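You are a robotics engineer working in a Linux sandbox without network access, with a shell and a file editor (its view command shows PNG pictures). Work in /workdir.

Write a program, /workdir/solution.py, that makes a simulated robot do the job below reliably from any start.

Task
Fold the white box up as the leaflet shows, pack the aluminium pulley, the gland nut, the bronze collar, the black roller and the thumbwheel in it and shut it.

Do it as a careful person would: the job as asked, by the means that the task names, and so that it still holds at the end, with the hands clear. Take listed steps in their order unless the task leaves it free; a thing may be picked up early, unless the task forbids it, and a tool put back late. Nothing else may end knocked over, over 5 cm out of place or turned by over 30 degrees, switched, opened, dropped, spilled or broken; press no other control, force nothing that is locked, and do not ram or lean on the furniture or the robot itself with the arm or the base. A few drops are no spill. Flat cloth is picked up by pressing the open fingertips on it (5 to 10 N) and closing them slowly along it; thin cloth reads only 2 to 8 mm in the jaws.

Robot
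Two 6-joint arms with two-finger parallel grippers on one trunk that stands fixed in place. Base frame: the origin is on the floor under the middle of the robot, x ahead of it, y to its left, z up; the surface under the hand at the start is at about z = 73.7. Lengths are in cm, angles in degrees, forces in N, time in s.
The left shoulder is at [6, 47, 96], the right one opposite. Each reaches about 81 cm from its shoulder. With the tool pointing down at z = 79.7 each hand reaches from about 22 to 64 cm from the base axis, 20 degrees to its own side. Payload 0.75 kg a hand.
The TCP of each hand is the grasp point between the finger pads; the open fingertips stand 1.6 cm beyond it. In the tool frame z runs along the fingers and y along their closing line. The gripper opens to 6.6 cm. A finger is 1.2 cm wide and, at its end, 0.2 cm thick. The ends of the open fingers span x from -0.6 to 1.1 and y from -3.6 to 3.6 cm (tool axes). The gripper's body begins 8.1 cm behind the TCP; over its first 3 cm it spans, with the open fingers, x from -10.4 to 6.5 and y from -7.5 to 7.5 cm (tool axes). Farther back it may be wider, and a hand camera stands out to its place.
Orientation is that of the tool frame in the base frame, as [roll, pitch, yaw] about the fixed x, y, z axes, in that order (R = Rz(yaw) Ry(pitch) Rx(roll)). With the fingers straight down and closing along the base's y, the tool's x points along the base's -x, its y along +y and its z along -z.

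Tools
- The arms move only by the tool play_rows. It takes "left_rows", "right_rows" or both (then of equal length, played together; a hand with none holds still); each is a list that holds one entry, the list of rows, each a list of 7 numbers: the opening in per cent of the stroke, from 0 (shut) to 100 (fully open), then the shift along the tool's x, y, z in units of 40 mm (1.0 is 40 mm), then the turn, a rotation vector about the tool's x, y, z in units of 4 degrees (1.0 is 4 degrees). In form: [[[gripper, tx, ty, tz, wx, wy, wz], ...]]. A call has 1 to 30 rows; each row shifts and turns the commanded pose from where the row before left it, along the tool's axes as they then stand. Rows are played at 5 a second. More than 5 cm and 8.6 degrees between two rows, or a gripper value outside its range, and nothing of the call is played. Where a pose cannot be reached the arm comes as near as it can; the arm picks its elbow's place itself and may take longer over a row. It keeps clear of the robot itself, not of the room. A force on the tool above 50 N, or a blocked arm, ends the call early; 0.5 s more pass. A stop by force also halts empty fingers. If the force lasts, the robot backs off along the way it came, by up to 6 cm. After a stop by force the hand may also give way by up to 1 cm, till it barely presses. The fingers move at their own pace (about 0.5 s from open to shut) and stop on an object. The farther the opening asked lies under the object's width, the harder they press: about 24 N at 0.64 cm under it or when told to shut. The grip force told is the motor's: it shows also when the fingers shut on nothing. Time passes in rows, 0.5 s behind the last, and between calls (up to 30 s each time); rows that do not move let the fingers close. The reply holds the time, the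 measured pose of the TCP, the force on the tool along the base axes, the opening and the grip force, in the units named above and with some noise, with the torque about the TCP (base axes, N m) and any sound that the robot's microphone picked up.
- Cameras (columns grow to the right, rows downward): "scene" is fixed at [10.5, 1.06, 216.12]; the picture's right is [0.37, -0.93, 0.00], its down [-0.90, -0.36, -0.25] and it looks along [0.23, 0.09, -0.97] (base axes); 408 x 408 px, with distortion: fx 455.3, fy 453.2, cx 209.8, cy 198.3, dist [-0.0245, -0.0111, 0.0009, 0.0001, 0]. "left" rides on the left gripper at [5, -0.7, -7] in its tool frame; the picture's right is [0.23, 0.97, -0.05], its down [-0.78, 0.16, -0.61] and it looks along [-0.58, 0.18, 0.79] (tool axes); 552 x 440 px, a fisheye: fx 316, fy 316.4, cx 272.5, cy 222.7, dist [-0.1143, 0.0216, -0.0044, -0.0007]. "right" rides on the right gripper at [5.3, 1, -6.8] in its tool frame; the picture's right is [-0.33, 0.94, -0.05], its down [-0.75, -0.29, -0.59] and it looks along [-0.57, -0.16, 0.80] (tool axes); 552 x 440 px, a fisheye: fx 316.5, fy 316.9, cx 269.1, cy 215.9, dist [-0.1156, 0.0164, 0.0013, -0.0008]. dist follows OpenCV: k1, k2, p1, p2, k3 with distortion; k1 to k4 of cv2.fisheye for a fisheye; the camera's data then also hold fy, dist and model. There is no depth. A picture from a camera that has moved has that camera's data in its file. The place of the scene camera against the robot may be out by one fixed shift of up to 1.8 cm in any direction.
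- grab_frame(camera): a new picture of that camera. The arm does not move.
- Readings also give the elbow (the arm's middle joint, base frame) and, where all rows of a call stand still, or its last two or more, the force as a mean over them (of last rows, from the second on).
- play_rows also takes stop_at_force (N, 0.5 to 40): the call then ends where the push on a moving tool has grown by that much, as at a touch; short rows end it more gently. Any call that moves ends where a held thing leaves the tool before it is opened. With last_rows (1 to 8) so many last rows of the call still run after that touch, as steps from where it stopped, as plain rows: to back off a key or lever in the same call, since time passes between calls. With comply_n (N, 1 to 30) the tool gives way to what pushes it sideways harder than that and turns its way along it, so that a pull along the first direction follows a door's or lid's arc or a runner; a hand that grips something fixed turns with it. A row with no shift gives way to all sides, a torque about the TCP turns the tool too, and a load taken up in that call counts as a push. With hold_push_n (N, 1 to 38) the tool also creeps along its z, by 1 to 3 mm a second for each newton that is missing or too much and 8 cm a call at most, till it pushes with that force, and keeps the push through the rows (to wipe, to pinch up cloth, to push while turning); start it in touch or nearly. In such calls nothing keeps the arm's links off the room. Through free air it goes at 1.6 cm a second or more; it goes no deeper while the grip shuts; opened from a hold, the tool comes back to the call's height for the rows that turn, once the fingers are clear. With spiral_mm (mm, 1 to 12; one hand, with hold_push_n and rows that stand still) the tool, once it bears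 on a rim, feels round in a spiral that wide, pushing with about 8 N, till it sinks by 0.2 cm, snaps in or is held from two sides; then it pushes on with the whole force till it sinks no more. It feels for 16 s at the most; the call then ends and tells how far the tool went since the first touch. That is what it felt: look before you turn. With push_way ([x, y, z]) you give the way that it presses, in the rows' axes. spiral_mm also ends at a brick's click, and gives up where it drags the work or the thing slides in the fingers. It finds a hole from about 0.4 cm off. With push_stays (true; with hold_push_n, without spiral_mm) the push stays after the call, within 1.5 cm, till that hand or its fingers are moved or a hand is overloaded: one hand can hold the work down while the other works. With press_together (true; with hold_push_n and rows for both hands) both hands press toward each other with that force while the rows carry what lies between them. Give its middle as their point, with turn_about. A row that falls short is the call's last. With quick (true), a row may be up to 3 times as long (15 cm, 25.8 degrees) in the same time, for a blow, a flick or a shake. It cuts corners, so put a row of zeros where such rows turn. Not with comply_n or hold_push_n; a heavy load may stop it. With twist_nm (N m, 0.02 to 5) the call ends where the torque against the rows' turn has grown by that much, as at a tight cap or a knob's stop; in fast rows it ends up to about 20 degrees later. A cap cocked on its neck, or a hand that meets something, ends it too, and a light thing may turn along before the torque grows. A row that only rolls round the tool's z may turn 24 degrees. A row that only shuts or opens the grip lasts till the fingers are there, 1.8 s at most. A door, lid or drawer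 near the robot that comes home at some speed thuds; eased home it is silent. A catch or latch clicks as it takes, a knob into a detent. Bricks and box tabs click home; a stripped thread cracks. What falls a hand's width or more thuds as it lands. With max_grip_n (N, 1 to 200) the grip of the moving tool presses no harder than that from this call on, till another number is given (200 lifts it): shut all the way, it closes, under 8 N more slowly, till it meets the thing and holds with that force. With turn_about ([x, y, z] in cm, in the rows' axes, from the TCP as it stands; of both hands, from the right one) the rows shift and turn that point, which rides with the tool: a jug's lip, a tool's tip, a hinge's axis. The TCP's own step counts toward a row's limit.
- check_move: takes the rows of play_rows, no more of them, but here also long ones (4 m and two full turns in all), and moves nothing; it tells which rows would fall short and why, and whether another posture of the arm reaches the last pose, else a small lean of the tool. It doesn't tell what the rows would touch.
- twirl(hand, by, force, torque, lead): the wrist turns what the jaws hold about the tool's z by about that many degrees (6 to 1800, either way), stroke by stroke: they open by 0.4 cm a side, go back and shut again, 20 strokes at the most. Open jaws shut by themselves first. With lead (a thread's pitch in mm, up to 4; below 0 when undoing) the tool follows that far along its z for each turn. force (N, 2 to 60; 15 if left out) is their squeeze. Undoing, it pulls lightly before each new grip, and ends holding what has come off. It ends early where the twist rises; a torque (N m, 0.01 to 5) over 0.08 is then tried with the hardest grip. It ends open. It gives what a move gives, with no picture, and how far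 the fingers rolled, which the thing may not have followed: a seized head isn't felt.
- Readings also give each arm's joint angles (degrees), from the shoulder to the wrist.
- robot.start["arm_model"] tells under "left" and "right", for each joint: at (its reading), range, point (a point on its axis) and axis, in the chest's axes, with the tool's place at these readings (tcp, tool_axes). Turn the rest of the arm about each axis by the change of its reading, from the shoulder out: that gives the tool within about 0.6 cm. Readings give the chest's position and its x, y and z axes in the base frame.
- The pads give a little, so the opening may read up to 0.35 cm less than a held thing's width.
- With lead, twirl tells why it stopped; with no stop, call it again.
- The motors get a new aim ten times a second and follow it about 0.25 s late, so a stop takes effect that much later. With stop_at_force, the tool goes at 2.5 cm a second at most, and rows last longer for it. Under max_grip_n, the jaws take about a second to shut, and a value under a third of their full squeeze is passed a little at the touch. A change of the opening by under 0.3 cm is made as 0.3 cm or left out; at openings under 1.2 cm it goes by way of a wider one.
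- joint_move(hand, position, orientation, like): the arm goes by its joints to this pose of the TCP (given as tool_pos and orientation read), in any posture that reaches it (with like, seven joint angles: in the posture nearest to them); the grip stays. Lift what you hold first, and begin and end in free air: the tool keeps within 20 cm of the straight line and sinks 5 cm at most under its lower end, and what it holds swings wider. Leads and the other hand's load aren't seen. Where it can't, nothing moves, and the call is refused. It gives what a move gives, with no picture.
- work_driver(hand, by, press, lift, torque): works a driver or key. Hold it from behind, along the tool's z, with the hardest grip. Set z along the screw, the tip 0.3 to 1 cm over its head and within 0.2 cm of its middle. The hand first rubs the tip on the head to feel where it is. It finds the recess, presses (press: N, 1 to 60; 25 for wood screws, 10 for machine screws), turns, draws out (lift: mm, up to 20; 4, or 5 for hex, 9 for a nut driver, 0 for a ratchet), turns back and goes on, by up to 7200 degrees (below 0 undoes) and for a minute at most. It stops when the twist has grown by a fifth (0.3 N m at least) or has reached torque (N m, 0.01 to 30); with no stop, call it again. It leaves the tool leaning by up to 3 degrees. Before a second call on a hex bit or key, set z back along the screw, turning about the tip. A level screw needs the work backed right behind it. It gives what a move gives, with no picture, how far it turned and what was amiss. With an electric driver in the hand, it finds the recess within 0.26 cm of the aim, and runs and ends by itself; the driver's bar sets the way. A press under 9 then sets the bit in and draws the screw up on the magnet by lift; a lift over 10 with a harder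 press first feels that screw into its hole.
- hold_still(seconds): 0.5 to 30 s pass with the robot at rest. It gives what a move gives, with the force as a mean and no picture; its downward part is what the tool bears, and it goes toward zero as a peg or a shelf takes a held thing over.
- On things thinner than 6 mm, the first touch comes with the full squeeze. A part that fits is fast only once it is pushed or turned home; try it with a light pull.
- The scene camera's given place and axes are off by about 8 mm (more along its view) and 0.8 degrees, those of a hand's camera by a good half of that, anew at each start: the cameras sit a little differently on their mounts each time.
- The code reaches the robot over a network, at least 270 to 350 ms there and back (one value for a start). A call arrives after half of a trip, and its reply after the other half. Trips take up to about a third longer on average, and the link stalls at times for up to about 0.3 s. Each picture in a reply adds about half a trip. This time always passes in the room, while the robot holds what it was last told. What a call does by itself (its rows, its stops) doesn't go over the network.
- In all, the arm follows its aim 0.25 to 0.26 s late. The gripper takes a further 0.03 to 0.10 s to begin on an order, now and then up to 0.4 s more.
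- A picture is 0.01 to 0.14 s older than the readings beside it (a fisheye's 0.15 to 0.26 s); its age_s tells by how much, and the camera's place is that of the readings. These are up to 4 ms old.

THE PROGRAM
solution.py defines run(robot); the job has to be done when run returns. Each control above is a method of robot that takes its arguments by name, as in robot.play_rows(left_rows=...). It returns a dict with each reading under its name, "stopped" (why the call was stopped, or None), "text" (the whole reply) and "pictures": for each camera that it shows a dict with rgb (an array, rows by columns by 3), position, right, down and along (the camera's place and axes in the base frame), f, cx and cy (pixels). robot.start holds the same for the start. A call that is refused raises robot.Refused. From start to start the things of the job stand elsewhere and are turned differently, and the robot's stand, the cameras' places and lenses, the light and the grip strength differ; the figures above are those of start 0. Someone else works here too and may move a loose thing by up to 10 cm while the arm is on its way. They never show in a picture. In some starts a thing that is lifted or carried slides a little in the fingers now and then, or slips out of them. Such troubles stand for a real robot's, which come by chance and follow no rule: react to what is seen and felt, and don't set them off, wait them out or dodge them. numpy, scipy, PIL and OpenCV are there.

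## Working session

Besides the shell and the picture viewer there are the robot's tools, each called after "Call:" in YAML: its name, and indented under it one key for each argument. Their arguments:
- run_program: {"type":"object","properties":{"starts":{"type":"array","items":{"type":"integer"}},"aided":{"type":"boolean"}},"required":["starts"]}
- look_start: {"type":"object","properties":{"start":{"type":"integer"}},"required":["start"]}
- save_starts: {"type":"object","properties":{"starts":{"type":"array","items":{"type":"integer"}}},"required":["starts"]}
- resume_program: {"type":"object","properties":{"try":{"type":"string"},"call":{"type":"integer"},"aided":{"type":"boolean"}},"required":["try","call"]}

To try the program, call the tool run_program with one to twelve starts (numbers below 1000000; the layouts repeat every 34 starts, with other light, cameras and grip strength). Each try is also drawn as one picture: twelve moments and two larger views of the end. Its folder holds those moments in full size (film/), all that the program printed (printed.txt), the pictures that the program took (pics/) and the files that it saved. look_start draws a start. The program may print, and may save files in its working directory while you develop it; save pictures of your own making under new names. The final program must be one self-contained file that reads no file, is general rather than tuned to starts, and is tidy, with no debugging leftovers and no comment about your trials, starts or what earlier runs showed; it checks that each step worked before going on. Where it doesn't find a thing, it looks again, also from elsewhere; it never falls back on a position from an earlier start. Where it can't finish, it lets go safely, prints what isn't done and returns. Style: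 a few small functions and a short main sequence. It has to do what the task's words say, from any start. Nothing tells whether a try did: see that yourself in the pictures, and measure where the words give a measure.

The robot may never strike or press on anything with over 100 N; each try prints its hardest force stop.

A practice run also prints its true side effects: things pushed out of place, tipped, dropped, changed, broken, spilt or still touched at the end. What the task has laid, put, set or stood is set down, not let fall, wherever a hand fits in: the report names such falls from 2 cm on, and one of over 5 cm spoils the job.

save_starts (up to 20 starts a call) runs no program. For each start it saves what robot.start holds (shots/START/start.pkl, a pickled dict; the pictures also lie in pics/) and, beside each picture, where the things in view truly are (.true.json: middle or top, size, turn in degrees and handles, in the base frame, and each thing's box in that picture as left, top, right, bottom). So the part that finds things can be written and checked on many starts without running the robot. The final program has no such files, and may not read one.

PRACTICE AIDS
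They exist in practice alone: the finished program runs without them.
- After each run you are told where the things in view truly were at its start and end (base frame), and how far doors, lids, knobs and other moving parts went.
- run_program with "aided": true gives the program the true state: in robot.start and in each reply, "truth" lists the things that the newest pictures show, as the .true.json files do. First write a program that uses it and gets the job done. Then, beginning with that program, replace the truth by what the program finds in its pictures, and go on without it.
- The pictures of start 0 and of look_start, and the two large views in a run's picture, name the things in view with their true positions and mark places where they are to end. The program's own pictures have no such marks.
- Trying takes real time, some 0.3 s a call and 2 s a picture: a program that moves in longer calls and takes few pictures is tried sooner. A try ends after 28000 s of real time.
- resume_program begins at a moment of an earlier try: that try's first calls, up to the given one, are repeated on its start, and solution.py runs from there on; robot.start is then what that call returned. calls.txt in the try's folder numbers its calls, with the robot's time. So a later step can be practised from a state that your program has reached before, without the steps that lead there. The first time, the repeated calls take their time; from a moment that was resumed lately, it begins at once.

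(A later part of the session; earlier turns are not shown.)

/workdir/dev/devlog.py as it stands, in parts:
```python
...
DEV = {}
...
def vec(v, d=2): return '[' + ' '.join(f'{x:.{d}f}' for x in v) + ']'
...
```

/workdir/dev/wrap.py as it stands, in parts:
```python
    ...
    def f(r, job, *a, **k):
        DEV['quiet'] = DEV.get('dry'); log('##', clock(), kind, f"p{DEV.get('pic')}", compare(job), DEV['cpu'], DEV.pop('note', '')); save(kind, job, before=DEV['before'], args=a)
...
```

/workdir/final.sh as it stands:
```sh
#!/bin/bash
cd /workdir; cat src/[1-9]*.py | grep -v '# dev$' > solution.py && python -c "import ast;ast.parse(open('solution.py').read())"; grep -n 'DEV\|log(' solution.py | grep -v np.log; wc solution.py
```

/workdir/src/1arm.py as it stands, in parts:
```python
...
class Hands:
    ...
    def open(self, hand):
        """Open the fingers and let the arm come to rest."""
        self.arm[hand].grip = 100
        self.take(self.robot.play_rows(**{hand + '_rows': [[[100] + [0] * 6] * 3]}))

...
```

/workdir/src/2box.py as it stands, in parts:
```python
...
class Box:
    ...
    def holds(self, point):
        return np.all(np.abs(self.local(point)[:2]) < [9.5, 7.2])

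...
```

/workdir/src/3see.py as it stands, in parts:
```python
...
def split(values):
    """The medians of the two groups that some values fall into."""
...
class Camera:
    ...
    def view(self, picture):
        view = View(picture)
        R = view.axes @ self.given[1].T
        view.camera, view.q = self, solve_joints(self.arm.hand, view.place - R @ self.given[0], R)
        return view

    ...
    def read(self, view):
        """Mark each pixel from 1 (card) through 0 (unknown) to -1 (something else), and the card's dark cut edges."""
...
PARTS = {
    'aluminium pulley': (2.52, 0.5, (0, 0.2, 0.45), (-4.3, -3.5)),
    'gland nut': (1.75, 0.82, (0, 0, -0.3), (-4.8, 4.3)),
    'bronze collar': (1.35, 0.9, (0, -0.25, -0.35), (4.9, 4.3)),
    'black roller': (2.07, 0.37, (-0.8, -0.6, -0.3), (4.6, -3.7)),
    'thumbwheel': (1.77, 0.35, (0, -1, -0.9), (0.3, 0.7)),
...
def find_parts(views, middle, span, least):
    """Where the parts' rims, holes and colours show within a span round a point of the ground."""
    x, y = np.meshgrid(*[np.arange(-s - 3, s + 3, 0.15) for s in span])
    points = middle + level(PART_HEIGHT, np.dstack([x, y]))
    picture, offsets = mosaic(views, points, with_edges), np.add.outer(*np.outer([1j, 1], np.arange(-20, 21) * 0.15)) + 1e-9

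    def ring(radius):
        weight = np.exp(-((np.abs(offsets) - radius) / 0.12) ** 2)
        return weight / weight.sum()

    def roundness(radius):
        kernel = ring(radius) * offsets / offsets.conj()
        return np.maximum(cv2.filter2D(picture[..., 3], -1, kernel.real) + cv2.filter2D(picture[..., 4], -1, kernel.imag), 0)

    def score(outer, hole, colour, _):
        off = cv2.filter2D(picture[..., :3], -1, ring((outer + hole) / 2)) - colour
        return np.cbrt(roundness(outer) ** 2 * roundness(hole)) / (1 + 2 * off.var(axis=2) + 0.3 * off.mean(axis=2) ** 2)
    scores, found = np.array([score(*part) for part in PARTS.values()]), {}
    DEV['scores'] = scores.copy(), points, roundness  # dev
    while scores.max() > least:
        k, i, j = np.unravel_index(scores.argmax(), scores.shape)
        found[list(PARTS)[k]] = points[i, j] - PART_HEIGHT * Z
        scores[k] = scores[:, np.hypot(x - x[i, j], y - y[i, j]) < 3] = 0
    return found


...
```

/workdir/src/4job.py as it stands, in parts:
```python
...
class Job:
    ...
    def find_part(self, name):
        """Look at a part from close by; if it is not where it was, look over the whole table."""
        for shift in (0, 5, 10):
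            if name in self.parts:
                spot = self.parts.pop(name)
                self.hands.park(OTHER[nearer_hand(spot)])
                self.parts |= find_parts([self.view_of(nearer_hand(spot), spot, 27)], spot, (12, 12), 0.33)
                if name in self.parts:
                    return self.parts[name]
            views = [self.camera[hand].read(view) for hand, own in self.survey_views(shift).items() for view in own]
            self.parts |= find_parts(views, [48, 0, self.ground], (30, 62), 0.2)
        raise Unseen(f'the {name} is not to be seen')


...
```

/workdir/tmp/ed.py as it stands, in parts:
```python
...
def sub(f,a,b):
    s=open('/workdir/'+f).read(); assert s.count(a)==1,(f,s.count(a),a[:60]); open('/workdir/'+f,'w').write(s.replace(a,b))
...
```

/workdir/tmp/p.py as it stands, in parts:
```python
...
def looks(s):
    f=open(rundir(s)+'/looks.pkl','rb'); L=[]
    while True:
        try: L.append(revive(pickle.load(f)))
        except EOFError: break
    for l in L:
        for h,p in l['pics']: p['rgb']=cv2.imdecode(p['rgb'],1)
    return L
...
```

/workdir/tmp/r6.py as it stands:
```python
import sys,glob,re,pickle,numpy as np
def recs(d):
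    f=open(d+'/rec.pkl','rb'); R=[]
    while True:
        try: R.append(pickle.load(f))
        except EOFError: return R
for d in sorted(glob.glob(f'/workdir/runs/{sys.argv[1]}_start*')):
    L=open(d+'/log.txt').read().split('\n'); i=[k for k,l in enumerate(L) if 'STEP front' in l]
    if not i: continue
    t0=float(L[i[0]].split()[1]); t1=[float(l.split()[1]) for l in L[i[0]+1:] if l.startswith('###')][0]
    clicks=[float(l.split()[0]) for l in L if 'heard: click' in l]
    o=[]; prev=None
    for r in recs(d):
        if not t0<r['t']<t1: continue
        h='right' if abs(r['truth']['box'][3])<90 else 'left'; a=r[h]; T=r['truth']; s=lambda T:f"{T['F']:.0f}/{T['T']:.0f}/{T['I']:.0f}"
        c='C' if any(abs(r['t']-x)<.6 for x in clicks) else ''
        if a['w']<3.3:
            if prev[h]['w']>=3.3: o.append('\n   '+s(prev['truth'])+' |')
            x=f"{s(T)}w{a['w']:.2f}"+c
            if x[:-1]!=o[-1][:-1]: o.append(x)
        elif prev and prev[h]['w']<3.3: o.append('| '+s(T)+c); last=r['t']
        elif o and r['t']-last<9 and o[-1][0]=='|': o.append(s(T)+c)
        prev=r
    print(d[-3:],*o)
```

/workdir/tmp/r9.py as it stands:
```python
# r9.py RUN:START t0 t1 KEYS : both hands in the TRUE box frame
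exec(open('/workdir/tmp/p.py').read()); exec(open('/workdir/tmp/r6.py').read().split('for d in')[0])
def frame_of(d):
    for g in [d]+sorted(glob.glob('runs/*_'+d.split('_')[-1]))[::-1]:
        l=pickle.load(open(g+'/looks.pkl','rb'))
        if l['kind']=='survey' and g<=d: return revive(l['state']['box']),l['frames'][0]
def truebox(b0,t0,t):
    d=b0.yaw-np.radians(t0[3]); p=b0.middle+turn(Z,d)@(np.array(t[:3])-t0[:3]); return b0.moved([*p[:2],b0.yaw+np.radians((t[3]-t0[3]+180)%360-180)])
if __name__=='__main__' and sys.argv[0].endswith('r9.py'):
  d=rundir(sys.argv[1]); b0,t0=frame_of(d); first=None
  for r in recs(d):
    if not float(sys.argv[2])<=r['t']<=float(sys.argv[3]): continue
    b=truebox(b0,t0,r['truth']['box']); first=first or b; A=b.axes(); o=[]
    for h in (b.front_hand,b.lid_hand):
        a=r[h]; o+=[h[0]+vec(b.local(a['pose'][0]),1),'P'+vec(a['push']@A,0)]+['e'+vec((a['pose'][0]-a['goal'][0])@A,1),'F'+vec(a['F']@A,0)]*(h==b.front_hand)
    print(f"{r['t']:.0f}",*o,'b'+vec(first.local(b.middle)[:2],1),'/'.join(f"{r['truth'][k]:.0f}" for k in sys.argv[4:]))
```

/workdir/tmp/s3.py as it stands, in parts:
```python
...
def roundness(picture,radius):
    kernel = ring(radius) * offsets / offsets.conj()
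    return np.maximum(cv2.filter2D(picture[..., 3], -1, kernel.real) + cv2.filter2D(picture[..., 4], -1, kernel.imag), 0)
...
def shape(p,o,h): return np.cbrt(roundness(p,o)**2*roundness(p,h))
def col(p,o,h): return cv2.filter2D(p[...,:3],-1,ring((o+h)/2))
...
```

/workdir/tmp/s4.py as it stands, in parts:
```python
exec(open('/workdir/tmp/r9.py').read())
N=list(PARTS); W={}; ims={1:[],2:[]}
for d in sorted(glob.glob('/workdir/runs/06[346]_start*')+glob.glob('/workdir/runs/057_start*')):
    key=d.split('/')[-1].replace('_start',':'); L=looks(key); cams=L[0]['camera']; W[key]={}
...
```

View /workdir/tmp/v.png

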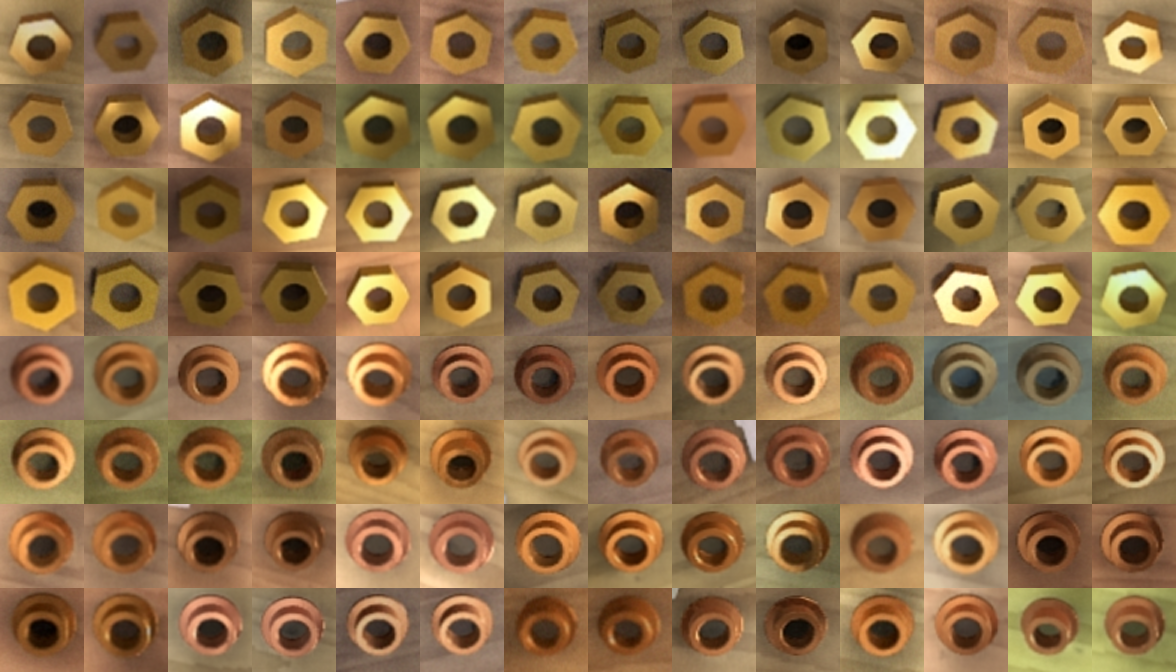

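```bash
cd /workdir && cat > tmp/s5.py <<'E'
exec(open('/workdir/tmp/s3.py').read())
radii=np.arange(.3,2.8,.15)
print(' '*14,vec(radii))
for kind in ('close','survey','box'):
    for k,n in enumerate(N):
        o,h,c,_=PARTS[n]; C=[]
        for key,kd,kk,p in R:
            if kd==kind and kk==k:
                s=shape(p,o,h)*(D<(1 if kind=='box' else .4)); C.append([roundness(p,r).ravel()[s.argmax()] for r in radii])
        print(f'{kind:7}{n.split()[-1][:6]:7}',vec(np.median(C,0)))
E
python tmp/s5.py
```

```text
               [0.30 0.45 0.60 0.75 0.90 1.05 1.20 1.35 1.50 1.65 1.80 1.95 2.10 2.25 2.40 2.55 2.70]
close  pulley  [0.24 0.61 0.51 0.14 0.01 0.00 0.00 0.00 0.00 0.00 0.00 0.00 0.00 0.08 0.38 0.60 0.33]
close  nut     [0.10 0.07 0.16 0.53 0.55 0.16 0.02 0.02 0.12 0.36 0.46 0.30 0.20 0.17 0.14 0.11 0.08]
close  collar  [0.04 0.02 0.09 0.38 0.61 0.35 0.24 0.44 0.35 0.23 0.22 0.16 0.16 0.16 0.13 0.09 0.06]
close  roller  [0.38 0.60 0.37 0.11 0.02 0.00 0.00 0.00 0.01 0.11 0.33 0.55 0.48 0.26 0.18 0.15 0.11]
close  thumbw  [0.62 0.45 0.12 0.02 0.00 0.00 0.00 0.03 0.19 0.55 0.59 0.33 0.22 0.16 0.12 0.09 0.07]
survey pulley  [0.50 0.69 0.49 0.23 0.07 0.02 0.00 0.00 0.00 0.00 0.00 0.01 0.06 0.19 0.43 0.59 0.40]
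survey nut     [0.07 0.19 0.39 0.64 0.52 0.25 0.10 0.09 0.20 0.40 0.46 0.33 0.19 0.14 0.13 0.10 0.10]
survey collar  [0.03 0.07 0.27 0.53 0.56 0.34 0.27 0.38 0.32 0.19 0.16 0.13 0.13 0.12 0.11 0.10 0.09]
survey roller  [0.56 0.56 0.36 0.17 0.06 0.02 0.02 0.03 0.09 0.23 0.40 0.55 0.54 0.36 0.22 0.16 0.15]
survey thumbw  [0.56 0.39 0.18 0.09 0.05 0.04 0.08 0.18 0.35 0.54 0.55 0.37 0.22 0.15 0.13 0.12 0.10]
box    pulley  [0.35 0.63 0.52 0.22 0.06 0.01 0.00 0.00 0.00 0.00 0.00 0.00 0.02 0.13 0.38 0.51 0.32]
box    nut     [0.11 0.20 0.35 0.63 0.55 0.22 0.05 0.04 0.18 0.42 0.52 0.38 0.23 0.14 0.09 0.05 0.03]
box    collar  [0.00 0.00 0.14 0.42 0.58 0.44 0.35 0.44 0.37 0.24 0.19 0.17 0.15 0.13 0.14 0.13 0.12]
box    roller  [0.59 0.61 0.37 0.17 0.06 0.01 0.00 0.01 0.06 0.20 0.39 0.57 0.51 0.31 0.19 0.18 0.16]
box    thumbw  [0.58 0.43 0.19 0.07 0.03 0.02 0.04 0.13 0.34 0.59 0.60 0.43 0.30 0.19 0.11 0.06 0.04]
```

```bash
cd /workdir && cat > tmp/s6.py <<'E'
exec(open('/workdir/tmp/s3.py').read())
from multiprocessing import Pool
cv2.setNumThreads(1)
def feats(p):
    return [(roundness(p,o),roundness(p,h),roundness(p,(o+h)/2)*(o-h>.6),col(p,o,h)-c) for o,h,c,_ in PARTS.values()]
def old(ro,rh,rm,off): return np.cbrt(ro**2*rh)/(1+2*off.var(axis=2)+.3*off.mean(axis=2)**2)
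V={'old':old}
for w in (1,2): V[f'mul{w}']=lambda ro,rh,rm,off,w=w: old(ro,rh,rm,off)*(1-w*rm)
for w in (5,10): V[f'sq{w}']=lambda ro,rh,rm,off,w=w: np.cbrt(ro**2*rh)/(1+2*off.var(axis=2)+.3*off.mean(axis=2)**2+w*rm**2)
for w,u in ((10,2),(10,4)): V[f'sq{w}h{u}']=lambda ro,rh,rm,off,w=w,u=u: np.cbrt(ro**2*rh)/(1+2*off.var(axis=2)+.3*off.mean(axis=2)**2+w*rm**2+u*(off[...,0]-off[...,1])**2)
def one(r):
    F=feats(r[3]); return [[f(*x)[D<2.2].max() for x in F] for f in V.values()]
with Pool(4) as p: S=np.array(p.map(one,R))
kinds=np.array([r[1] for r in R]); ks=np.array([r[2] for r in R])
for i,v in enumerate(V):
    print(v)
    for kind in ('close','survey','box'):
        o=[]
        for k in range(5):
            A=S[(kinds==kind)&(ks==k),i]; own=A[:,k]; oth=np.delete(A,k,1).max(1)
            o.append(f'{own.min():.2f}/{np.percentile(own,10):.2f} r{(oth/own).max():.2f}/{np.percentile(oth/own,90):.2f}')
        print(f'  {kind:7}',*o,sep=' | ')
E
python tmp/s6.py
```

```text
old
  close   | 0.52/0.55 r0.42/0.32 | 0.38/0.46 r0.69/0.58 | 0.34/0.43 r0.99/0.94 | 0.43/0.46 r0.60/0.50 | 0.49/0.53 r0.47/0.37
  survey  | 0.36/0.52 r0.34/0.28 | 0.40/0.45 r0.84/0.63 | 0.29/0.39 r1.42/0.93 | 0.45/0.49 r0.56/0.51 | 0.36/0.46 r0.65/0.49
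  box     | 0.41/0.47 r0.27/0.25 | 0.34/0.45 r0.58/0.57 | 0.36/0.42 r1.01/0.95 | 0.48/0.52 r0.52/0.47 | 0.48/0.51 r0.57/0.51
mul1
  close   | 0.45/0.54 r0.42/0.33 | 0.37/0.46 r0.69/0.52 | 0.34/0.43 r0.75/0.69 | 0.40/0.46 r0.58/0.50 | 0.49/0.53 r0.47/0.37
  survey  | 0.36/0.52 r0.33/0.28 | 0.33/0.41 r1.18/0.70 | 0.29/0.39 r1.09/0.67 | 0.44/0.48 r0.56/0.51 | 0.31/0.42 r0.75/0.52
  box     | 0.41/0.47 r0.27/0.25 | 0.33/0.43 r0.59/0.53 | 0.36/0.42 r0.89/0.73 | 0.48/0.51 r0.52/0.47 | 0.47/0.50 r0.56/0.50
mul2
  close   | 0.38/0.53 r0.43/0.33 | 0.37/0.44 r0.69/0.53 | 0.34/0.43 r0.62/0.56 | 0.37/0.45 r0.56/0.49 | 0.47/0.53 r0.47/0.37
  survey  | 0.36/0.52 r0.32/0.28 | 0.21/0.36 r1.85/0.80 | 0.29/0.39 r0.84/0.49 | 0.40/0.46 r0.58/0.52 | 0.27/0.39 r0.87/0.57
  box     | 0.41/0.47 r0.27/0.25 | 0.32/0.41 r0.64/0.56 | 0.36/0.42 r0.79/0.60 | 0.47/0.50 r0.51/0.47 | 0.45/0.48 r0.54/0.49
sq5
  close   | 0.48/0.55 r0.42/0.32 | 0.38/0.46 r0.68/0.53 | 0.34/0.43 r0.79/0.72 | 0.42/0.46 r0.59/0.50 | 0.49/0.53 r0.47/0.37
  survey  | 0.36/0.52 r0.34/0.28 | 0.34/0.43 r1.15/0.66 | 0.29/0.39 r1.13/0.69 | 0.45/0.49 r0.56/0.51 | 0.33/0.44 r0.70/0.50
  box     | 0.41/0.47 r0.27/0.25 | 0.34/0.45 r0.57/0.52 | 0.36/0.42 r0.95/0.78 | 0.48/0.52 r0.52/0.47 | 0.48/0.51 r0.57/0.51
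sq10
  close   | 0.44/0.55 r0.42/0.33 | 0.38/0.46 r0.68/0.52 | 0.34/0.43 r0.69/0.64 | 0.41/0.46 r0.59/0.50 | 0.49/0.53 r0.47/0.37
  survey  | 0.36/0.52 r0.34/0.28 | 0.27/0.41 r1.44/0.70 | 0.29/0.39 r0.98/0.58 | 0.45/0.49 r0.58/0.52 | 0.31/0.43 r0.75/0.51
  box     | 0.41/0.47 r0.27/0.25 | 0.34/0.45 r0.57/0.52 | 0.36/0.42 r0.91/0.70 | 0.48/0.52 r0.52/0.47 | 0.48/0.51 r0.57/0.51
sq10h2
  close   | 0.44/0.54 r0.38/0.29 | 0.37/0.45 r0.67/0.50 | 0.34/0.41 r0.71/0.59 | 0.41/0.46 r0.59/0.49 | 0.41/0.46 r0.28/0.24
  survey  | 0.36/0.51 r0.34/0.29 | 0.27/0.40 r1.38/0.66 | 0.28/0.37 r0.95/0.56 | 0.45/0.48 r0.49/0.45 | 0.30/0.41 r0.59/0.35
  box     | 0.41/0.47 r0.26/0.24 | 0.33/0.43 r0.53/0.50 | 0.35/0.39 r0.85/0.64 | 0.48/0.51 r0.48/0.42 | 0.43/0.46 r0.40/0.37
sq10h4
  close   | 0.43/0.53 r0.38/0.29 | 0.36/0.43 r0.66/0.50 | 0.33/0.40 r0.73/0.57 | 0.41/0.45 r0.59/0.50 | 0.34/0.40 r0.22/0.20
  survey  | 0.35/0.50 r0.34/0.29 | 0.27/0.40 r1.33/0.63 | 0.27/0.35 r0.97/0.53 | 0.44/0.48 r0.49/0.45 | 0.29/0.38 r0.50/0.29
  box     | 0.41/0.46 r0.27/0.24 | 0.32/0.41 r0.54/0.50 | 0.34/0.36 r0.79/0.61 | 0.47/0.50 r0.48/0.42 | 0.37/0.42 r0.41/0.36
```

```bash
cd /workdir && cat >> tmp/s6.py <<'E'
keys=np.array([r[0] for r in R])
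for i,v in enumerate(V):
  for kind in ('survey','box'):
    g=[]
    for key in sorted(set(keys[kinds==kind])):
        m=(kinds==kind)&(keys==key); M=S[m,i][np.argsort(ks[m])]
        worst=max(max(M[a,b],M[b,a])/max(M[a,a],M[b,b]) for a in range(5) for b in range(a)); g.append((round(worst,2),key))
    print(v,kind,*[f'{a}@{b}' for a,b in sorted(g)[::-1][:5]])
E
python tmp/s6.py | tail -14
```

```text
old survey 0.94@063:130 0.87@063:134 0.84@063:124 0.8@064:164 0.77@057:122
old box 0.96@064:138 0.86@064:159 0.85@066:146 0.85@063:133 0.84@064:142
mul1 survey 0.92@063:124 0.86@063:130 0.76@057:122 0.74@064:143 0.73@063:134
mul1 box 0.77@064:138 0.71@063:127 0.69@063:126 0.68@066:153 0.66@064:136
mul2 survey 0.92@063:124 0.91@057:122 0.78@063:130 0.76@064:143 0.74@057:123
mul2 box 0.65@066:153 0.65@063:134 0.59@064:164 0.59@063:127 0.58@063:126
sq5 survey 0.92@063:124 0.87@063:130 0.72@063:134 0.72@057:122 0.71@064:142
sq5 box 0.81@064:138 0.75@063:127 0.71@063:126 0.7@064:136 0.69@066:153
sq10 survey 0.92@063:124 0.82@063:130 0.78@057:122 0.76@064:143 0.71@064:142
sq10 box 0.69@064:138 0.69@063:127 0.68@066:153 0.65@064:136 0.65@063:134
sq10h2 survey 0.89@063:124 0.77@063:130 0.71@057:122 0.68@064:143 0.66@064:142
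sq10h2 box 0.65@064:138 0.64@063:127 0.63@066:153 0.61@063:126 0.59@064:136
sq10h4 survey 0.86@063:124 0.73@063:130 0.67@063:134 0.65@057:122 0.62@064:142
sq10h4 box 0.62@064:138 0.6@063:127 0.58@066:153 0.58@063:126 0.57@066:156
```

```bash
cd /workdir && cat > tmp/e1.py <<'E'
from ed import *
sub('3see',"""        return np.cbrt(roundness(outer) ** 2 * roundness(hole)) / (1 + 2 * off.var(axis=2) + 0.3 * off.mean(axis=2) ** 2)
""","""        unlike = 2 * off.var(axis=2) + 0.3 * off.mean(axis=2) ** 2 + 2 * (off[..., 0] - off[..., 1]) ** 2
        stepped = roundness((outer + hole) / 2) if outer - hole > 0.6 else 0
        return np.cbrt(roundness(outer) ** 2 * roundness(hole)) / (1 + unlike + 10 * stepped ** 2)
""")
sub('3see',"Where the parts' rims, holes and colours show","Where the parts' rims, holes, flat faces and colours show")
sub('4job',"(12, 12), 0.33)","(12, 12), 0.28)")
E
cat tmp/ed.py; cd tmp && python e1.py; cd ..; diff -r bak/src_066 src
for r in 063 064 066; do for d in runs/${r}_*; do echo -n "$(basename $d | sed 's/_start/:/') $(grep share $d/log.txt | awk '{printf "%.2f ",$2}') $(grep '## .* look' $d/log.txt | tail -1 | grep -o 'B=[0-9]* Lid=[0-9]*') | "; done; echo; done
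```

```text
import re
def sub(f,a,b):
    s=open('/workdir/'+f).read(); assert s.count(a)==1,(f,s.count(a),a[:60]); open('/workdir/'+f,'w').write(s.replace(a,b))
def redef(f,name,new):
    s=open('/workdir/'+f).read(); m=re.search(r'^( *)(def|class) '+name+r'\b.*?\n(?=\n*(?:\Z|(?!\1 ) *\S))',s,re.M|re.S); assert m,name
    open('/workdir/'+f,'w').write(s[:m.start()]+(new.strip('\n')+'\n' if new else '')+(s[m.end():] if new else s[m.end():].lstrip('\n')))
063:124 0.99 0.98  B=86 Lid=102 | 063:125 0.99 0.98  B=86 Lid=92 | 063:126 0.99 0.93  B=88 Lid=100 | 063:127 0.99 0.94  B=89 Lid=98 | 063:128 0.99 0.92  B=86 Lid=90 | 063:129 0.99 0.97  B=84 Lid=98 | 063:130 1.00 0.94   | 063:131 0.99 0.96  B=86 Lid=93 | 063:132 0.99 0.93  B=86 Lid=91 | 063:133 1.00 0.98  B=84 Lid=91 | 063:134 0.99 0.96  B=85 Lid=91 | 063:135 0.99 0.97  B=88 Lid=89 | 
064:136 0.99 0.95  B=87 Lid=89 | 064:137 0.99 0.95  B=88 Lid=91 | 064:138 1.00 0.97  B=86 Lid=90 | 064:139 0.99 0.97  B=86 Lid=98 | 064:140 0.99 0.97  B=83 Lid=107 | 064:141 0.99 0.89  B=86 Lid=105 | 064:142 0.99 0.97  B=90 Lid=88 | 064:143 0.99 0.97  B=86 Lid=92 | 064:144 0.99 0.96  B=90 Lid=86 | 064:145 0.99 0.98  B=84 Lid=134 | 064:159 0.99 0.93  B=84 Lid=93 | 064:164 0.99 0.94  B=89 Lid=88 | 
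066:146 1.00 0.97  B=88 Lid=88 | 066:147 0.99 0.89  B=86 Lid=91 | 066:148 0.99 0.94  B=85 Lid=100 | 066:149 0.99 0.95  B=87 Lid=92 | 066:150 0.99 0.97  B=86 Lid=98 | 066:151 0.99 0.96  B=86 Lid=91 | 066:152 0.99 0.95  B=86 Lid=98 | 066:153 0.99 0.97  B=84 Lid=100 | 066:154 0.99 0.96  B=87 Lid=91 | 066:155 0.99 0.96  B=85 Lid=92 | 066:156 0.99 0.90  B=87 Lid=90 | 066:157 1.00 0.93  B=88 Lid=88 | Traceback (most recent call last):
  File "/workdir/tmp/e1.py", line 2, in <module>
    sub('3see',"""        return np.cbrt(roundness(outer) ** 2 * roundness(hole)) / (1 + 2 * off.var(axis=2) + 0.3 * off.mean(axis=2) ** 2)
    ~~~^^^^^^^^^^^^^^^^^^^^^^^^^^^^^^^^^^^^^^^^^^^^^^^^^^^^^^^^^^^^^^^^^^^^^^^^^^^^^^^^^^^^^^^^^^^^^^^^^^^^^^^^^^^^^^^^^^^^^^^^^^^^^^^^^^^^
    ""","""        unlike = 2 * off.var(axis=2) + 0.3 * off.mean(axis=2) ** 2 + 2 * (off[..., 0] - off[..., 1]) ** 2
    ^^^^^^^^^^^^^^^^^^^^^^^^^^^^^^^^^^^^^^^^^^^^^^^^^^^^^^^^^^^^^^^^^^^^^^^^^^^^^^^^^^^^^^^^^^^^^^^^^^^^^^^^^^^^^^^^
            stepped = roundness((outer + hole) / 2) if outer - hole > 0.6 else 0
            ^^^^^^^^^^^^^^^^^^^^^^^^^^^^^^^^^^^^^^^^^^^^^^^^^^^^^^^^^^^^^^^^^^^^
            return np.cbrt(roundness(outer) ** 2 * roundness(hole)) / (1 + unlike + 10 * stepped ** 2)
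            ^^^^^^^^^^^^^^^^^^^^^^^^^^^^^^^^^^^^^^^^^^^^^^^^^^^^^^^^^^^^^^^^^^^^^^^^^^^^^^^^^^^^^^^^^^
    """)
    ^^^^
  File "/workdir/tmp/ed.py", line 3, in sub
    s=open('/workdir/'+f).read(); assert s.count(a)==1,(f,s.count(a),a[:60]); open('/workdir/'+f,'w').write(s.replace(a,b))
      ~~~~^^^^^^^^^^^^^^^
FileNotFoundError: [Errno 2] No such file or directory: '/workdir/3see'
```

```bash
cd /workdir && sed -i "s#sub('3see'#sub('src/3see.py'#; s#sub('4job'#sub('src/4job.py'#" tmp/e1.py && cd tmp && python e1.py; cd ..; diff -r bak/src_066 src
cat > tmp/s7.py <<'E'
exec(open('/workdir/tmp/r9.py').read())
from multiprocessing import Pool
cv2.setNumThreads(1)
N=list(PARTS)
def one(d):
    key=d.split('/')[-1].replace('_start',':'); L=looks(key); cams=L[0]['camera']; bad=[]; n_=0; fp=0
    for c in cams.values(): c.clear=c.clear.astype(np.float32)
    rd=lambda pics:[cams[h].read(cams[h].view(p)) for h,p in pics]
    st=L[0]['state']; f=find_parts(rd(L[0]['pics'][2:12]),[48,0,st['ground']],(30,62),.2); sc,P,_=DEV['scores']
    far=np.min([np.linalg.norm((P-s)[...,:2],axis=2) for s in st['parts'].values()],axis=0)>3; fs=sc[:,far].max()
    bad+=[('survey',n) for n in N if n not in f or np.linalg.norm(f[n]-st['parts'][n])>.5]
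    for i,l in enumerate(L):
        if l['kind']!='part': continue
        n=l['name']; P_=l['state']['parts']; f=find_parts(rd(l['pics'][-1:]),P_[n],(12,12),.28); n_+=1
        bad+=[('close',n)]*(n not in f)+[('moved',m,round(np.linalg.norm(f[m]-P_[m]),1)) for m in f if np.linalg.norm(f[m]-P_[m])>.3]
        if i+1<len(L) and L[i+1]['kind']=='look' and L[i+1]['state']['box'].holds(L[i+1]['state']['parts'][n]):
            s=L[i+1]['state']; f=find_parts(rd(L[i+1]['pics']),s['box'].middle,(10,10),.2)
            if set(f)!=set(N[:N.index(n)+1]): bad.append(('box',n,set(f)^set(N[:N.index(n)+1])))
    return key,n_,round(fs,2),bad
with Pool(4) as p: R=p.map(one,sorted(glob.glob('/workdir/runs/06[346]_start*')+glob.glob('/workdir/runs/057_start*')))
print(len(R),sum(r[1] for r in R),sorted(r[2] for r in R)[-5:])
for r in R:
    if r[3]: print(r)
E
time python tmp/s7.py
```

```text
diff -r bak/src_066/3see.py src/3see.py
267c267
<     """Where the parts' rims, holes and colours show within a span round a point of the ground."""
---
>     """Where the parts' rims, holes, flat faces and colours show within a span round a point of the ground."""
282c282,284
<         return np.cbrt(roundness(outer) ** 2 * roundness(hole)) / (1 + 2 * off.var(axis=2) + 0.3 * off.mean(axis=2) ** 2)
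---
>         unlike = 2 * off.var(axis=2) + 0.3 * off.mean(axis=2) ** 2 + 2 * (off[..., 0] - off[..., 1]) ** 2
>         stepped = roundness((outer + hole) / 2) if outer - hole > 0.6 else 0
>         return np.cbrt(roundness(outer) ** 2 * roundness(hole)) / (1 + unlike + 10 * stepped ** 2)
diff -r bak/src_066/4job.py src/4job.py
142c142
<                 self.parts |= find_parts([self.view_of(nearer_hand(spot), spot, 27)], spot, (12, 12), 0.33)
---
>                 self.parts |= find_parts([self.view_of(nearer_hand(spot), spot, 27)], spot, (12, 12), 0.28)
48 364 [np.float64(0.18), np.float64(0.19), np.float64(0.19), np.float64(0.21), np.float64(0.21)]
('057:112', 7, np.float64(0.16), [('box', 'gland nut', {'aluminium pulley'}), ('box', 'bronze collar', {'aluminium pulley'}), ('box', 'black roller', {'aluminium pulley'}), ('box', 'thumbwheel', {'aluminium pulley'}), ('box', 'aluminium pulley', {'thumbwheel', 'gland nut', 'bronze collar', 'black roller'})])
('057:113', 9, np.float64(0.18), [('box', 'gland nut', {'aluminium pulley'}), ('box', 'bronze collar', {'aluminium pulley'}), ('box', 'black roller', {'aluminium pulley'}), ('box', 'thumbwheel', {'aluminium pulley'}), ('box', 'aluminium pulley', {'thumbwheel', 'gland nut', 'bronze collar', 'black roller'})])
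('057:114', 7, np.float64(0.12), [('box', 'gland nut', {'aluminium pulley'}), ('box', 'bronze collar', {'aluminium pulley'}), ('box', 'black roller', {'aluminium pulley'}), ('box', 'thumbwheel', {'aluminium pulley'}), ('box', 'aluminium pulley', {'thumbwheel', 'gland nut', 'bronze collar', 'black roller'})])
('057:115', 10, np.float64(0.14), [('box', 'gland nut', {'aluminium pulley'}), ('box', 'bronze collar', {'aluminium pulley'}), ('box', 'black roller', {'aluminium pulley'}), ('box', 'thumbwheel', {'aluminium pulley'}), ('box', 'aluminium pulley', {'thumbwheel', 'gland nut', 'bronze collar', 'black roller'})])
('057:116', 9, np.float64(0.21), [('box', 'gland nut', {'aluminium pulley'}), ('box', 'bronze collar', {'aluminium pulley'}), ('box', 'black roller', {'aluminium pulley'}), ('box', 'thumbwheel', {'aluminium pulley'}), ('box', 'aluminium pulley', {'thumbwheel', 'gland nut', 'bronze collar', 'black roller'})])
('057:117', 6, np.float64(0.14), [('box', 'gland nut', {'aluminium pulley'}), ('box', 'bronze collar', {'aluminium pulley'}), ('box', 'black roller', {'aluminium pulley'}), ('box', 'thumbwheel', {'aluminium pulley'}), ('box', 'aluminium pulley', {'thumbwheel', 'gland nut', 'bronze collar', 'black roller'})])
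('057:118', 10, np.float64(0.15), [('box', 'gland nut', {'aluminium pulley'}), ('box', 'bronze collar', {'aluminium pulley'}), ('box', 'black roller', {'aluminium pulley'}), ('box', 'thumbwheel', {'aluminium pulley'}), ('box', 'aluminium pulley', {'thumbwheel', 'gland nut', 'bronze collar', 'black roller'})])
('057:119', 9, np.float64(0.14), [('box', 'gland nut', {'aluminium pulley'}), ('box', 'bronze collar', {'aluminium pulley'}), ('box', 'black roller', {'aluminium pulley'}), ('box', 'thumbwheel', {'aluminium pulley'}), ('box', 'aluminium pulley', {'thumbwheel', 'gland nut', 'bronze collar', 'black roller'})])
('057:120', 7, np.float64(0.15), [('box', 'gland nut', {'aluminium pulley'}), ('box', 'bronze collar', {'aluminium pulley'}), ('box', 'black roller', {'aluminium pulley'}), ('box', 'thumbwheel', {'aluminium pulley'}), ('box', 'aluminium pulley', {'thumbwheel', 'gland nut', 'bronze collar', 'black roller'})])
('057:123', 6, np.float64(0.16), [('box', 'gland nut', {'aluminium pulley'}), ('box', 'bronze collar', {'aluminium pulley'}), ('box', 'black roller', {'aluminium pulley'}), ('box', 'thumbwheel', {'aluminium pulley'}), ('box', 'aluminium pulley', {'thumbwheel', 'gland nut', 'bronze collar', 'black roller'})])
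real	1m21.906s
user	2m36.929s
sys	0m3.615s
```

```bash
cd /workdir && cat > tmp/s8.py <<'E'
exec(open('/workdir/tmp/r9.py').read())
import json
L=looks('066:146'); cams=L[0]['camera']; c=cams['left']; c.clear=c.clear.astype(np.float32); spot=L[0]['state']['parts']['bronze collar']
for l in L:
    if 1200<float(l['t'])<1330:
        for h,p in l['pics']:
            if h=='left' and p['position'][2]<103:
                f=find_parts([c.read(c.view(p))],spot,(12,12),.28); print(l['t'],list(f),vec(DEV['scores'][0].max(axis=(1,2))))
E
python tmp/s8.py; cp -r src bak/src_067; ./final.sh; python -m pyflakes solution.py 2>&1 | head; python - <<'E'
import ast,re,collections
s=open('/workdir/solution.py').read(); t=ast.parse(s)
words=collections.Counter(re.findall(r'\w+',s))
names={n.name for n in ast.walk(t) if isinstance(n,(ast.FunctionDef,ast.ClassDef))}|{n.id for n in ast.walk(t) if isinstance(n,ast.Name) and isinstance(n.ctx,ast.Store)}|{n.attr for n in ast.walk(t) if isinstance(n,ast.Attribute) and isinstance(n.ctx,ast.Store)}
print('once:',[n for n in names if words[n]<2])
import builtins
defined=names|set(dir(builtins))|{a.arg for a in ast.walk(t) if isinstance(a,ast.arg)}|{(a.asname or a.name) for n in ast.walk(t) if isinstance(n,(ast.Import,ast.ImportFrom)) for a in n.names}|{h.name for h in ast.walk(t) if isinstance(h,ast.ExceptHandler)}
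print('undefined:',{n.id for n in ast.walk(t) if isinstance(n,ast.Name)}-defined)
print('longest',sorted(((n.end_lineno-n.lineno+1,n.name) for n in ast.walk(t) if isinstance(n,ast.FunctionDef)))[-4:],max(map(len,s.split('\n'))))
print(re.findall(r'.*(?:truth|open\(\'|pickle|print|trial run|start \d).*',s))
E
```

```text
1270 ['bronze collar'] [0.12 0.25 0.42 0.12 0.14]
1270 ['bronze collar'] [0.10 0.23 0.40 0.12 0.14]
1270 ['bronze collar'] [0.12 0.25 0.40 0.11 0.15]
1319 ['bronze collar'] [0.10 0.24 0.40 0.12 0.14]
1319 ['bronze collar'] [0.11 0.26 0.43 0.11 0.14]
 1525  9632 73421 solution.py
python3.13: No module named pyflakes
once: ['run']
undefined: set()
longest [(20, 'play'), (25, 'best_place'), (25, 'find_parts'), (27, 'track')] 132
['        print(f\'Stopped because {trouble}. Not folded, packed or shut: {", ".join(left)}.\')']
```

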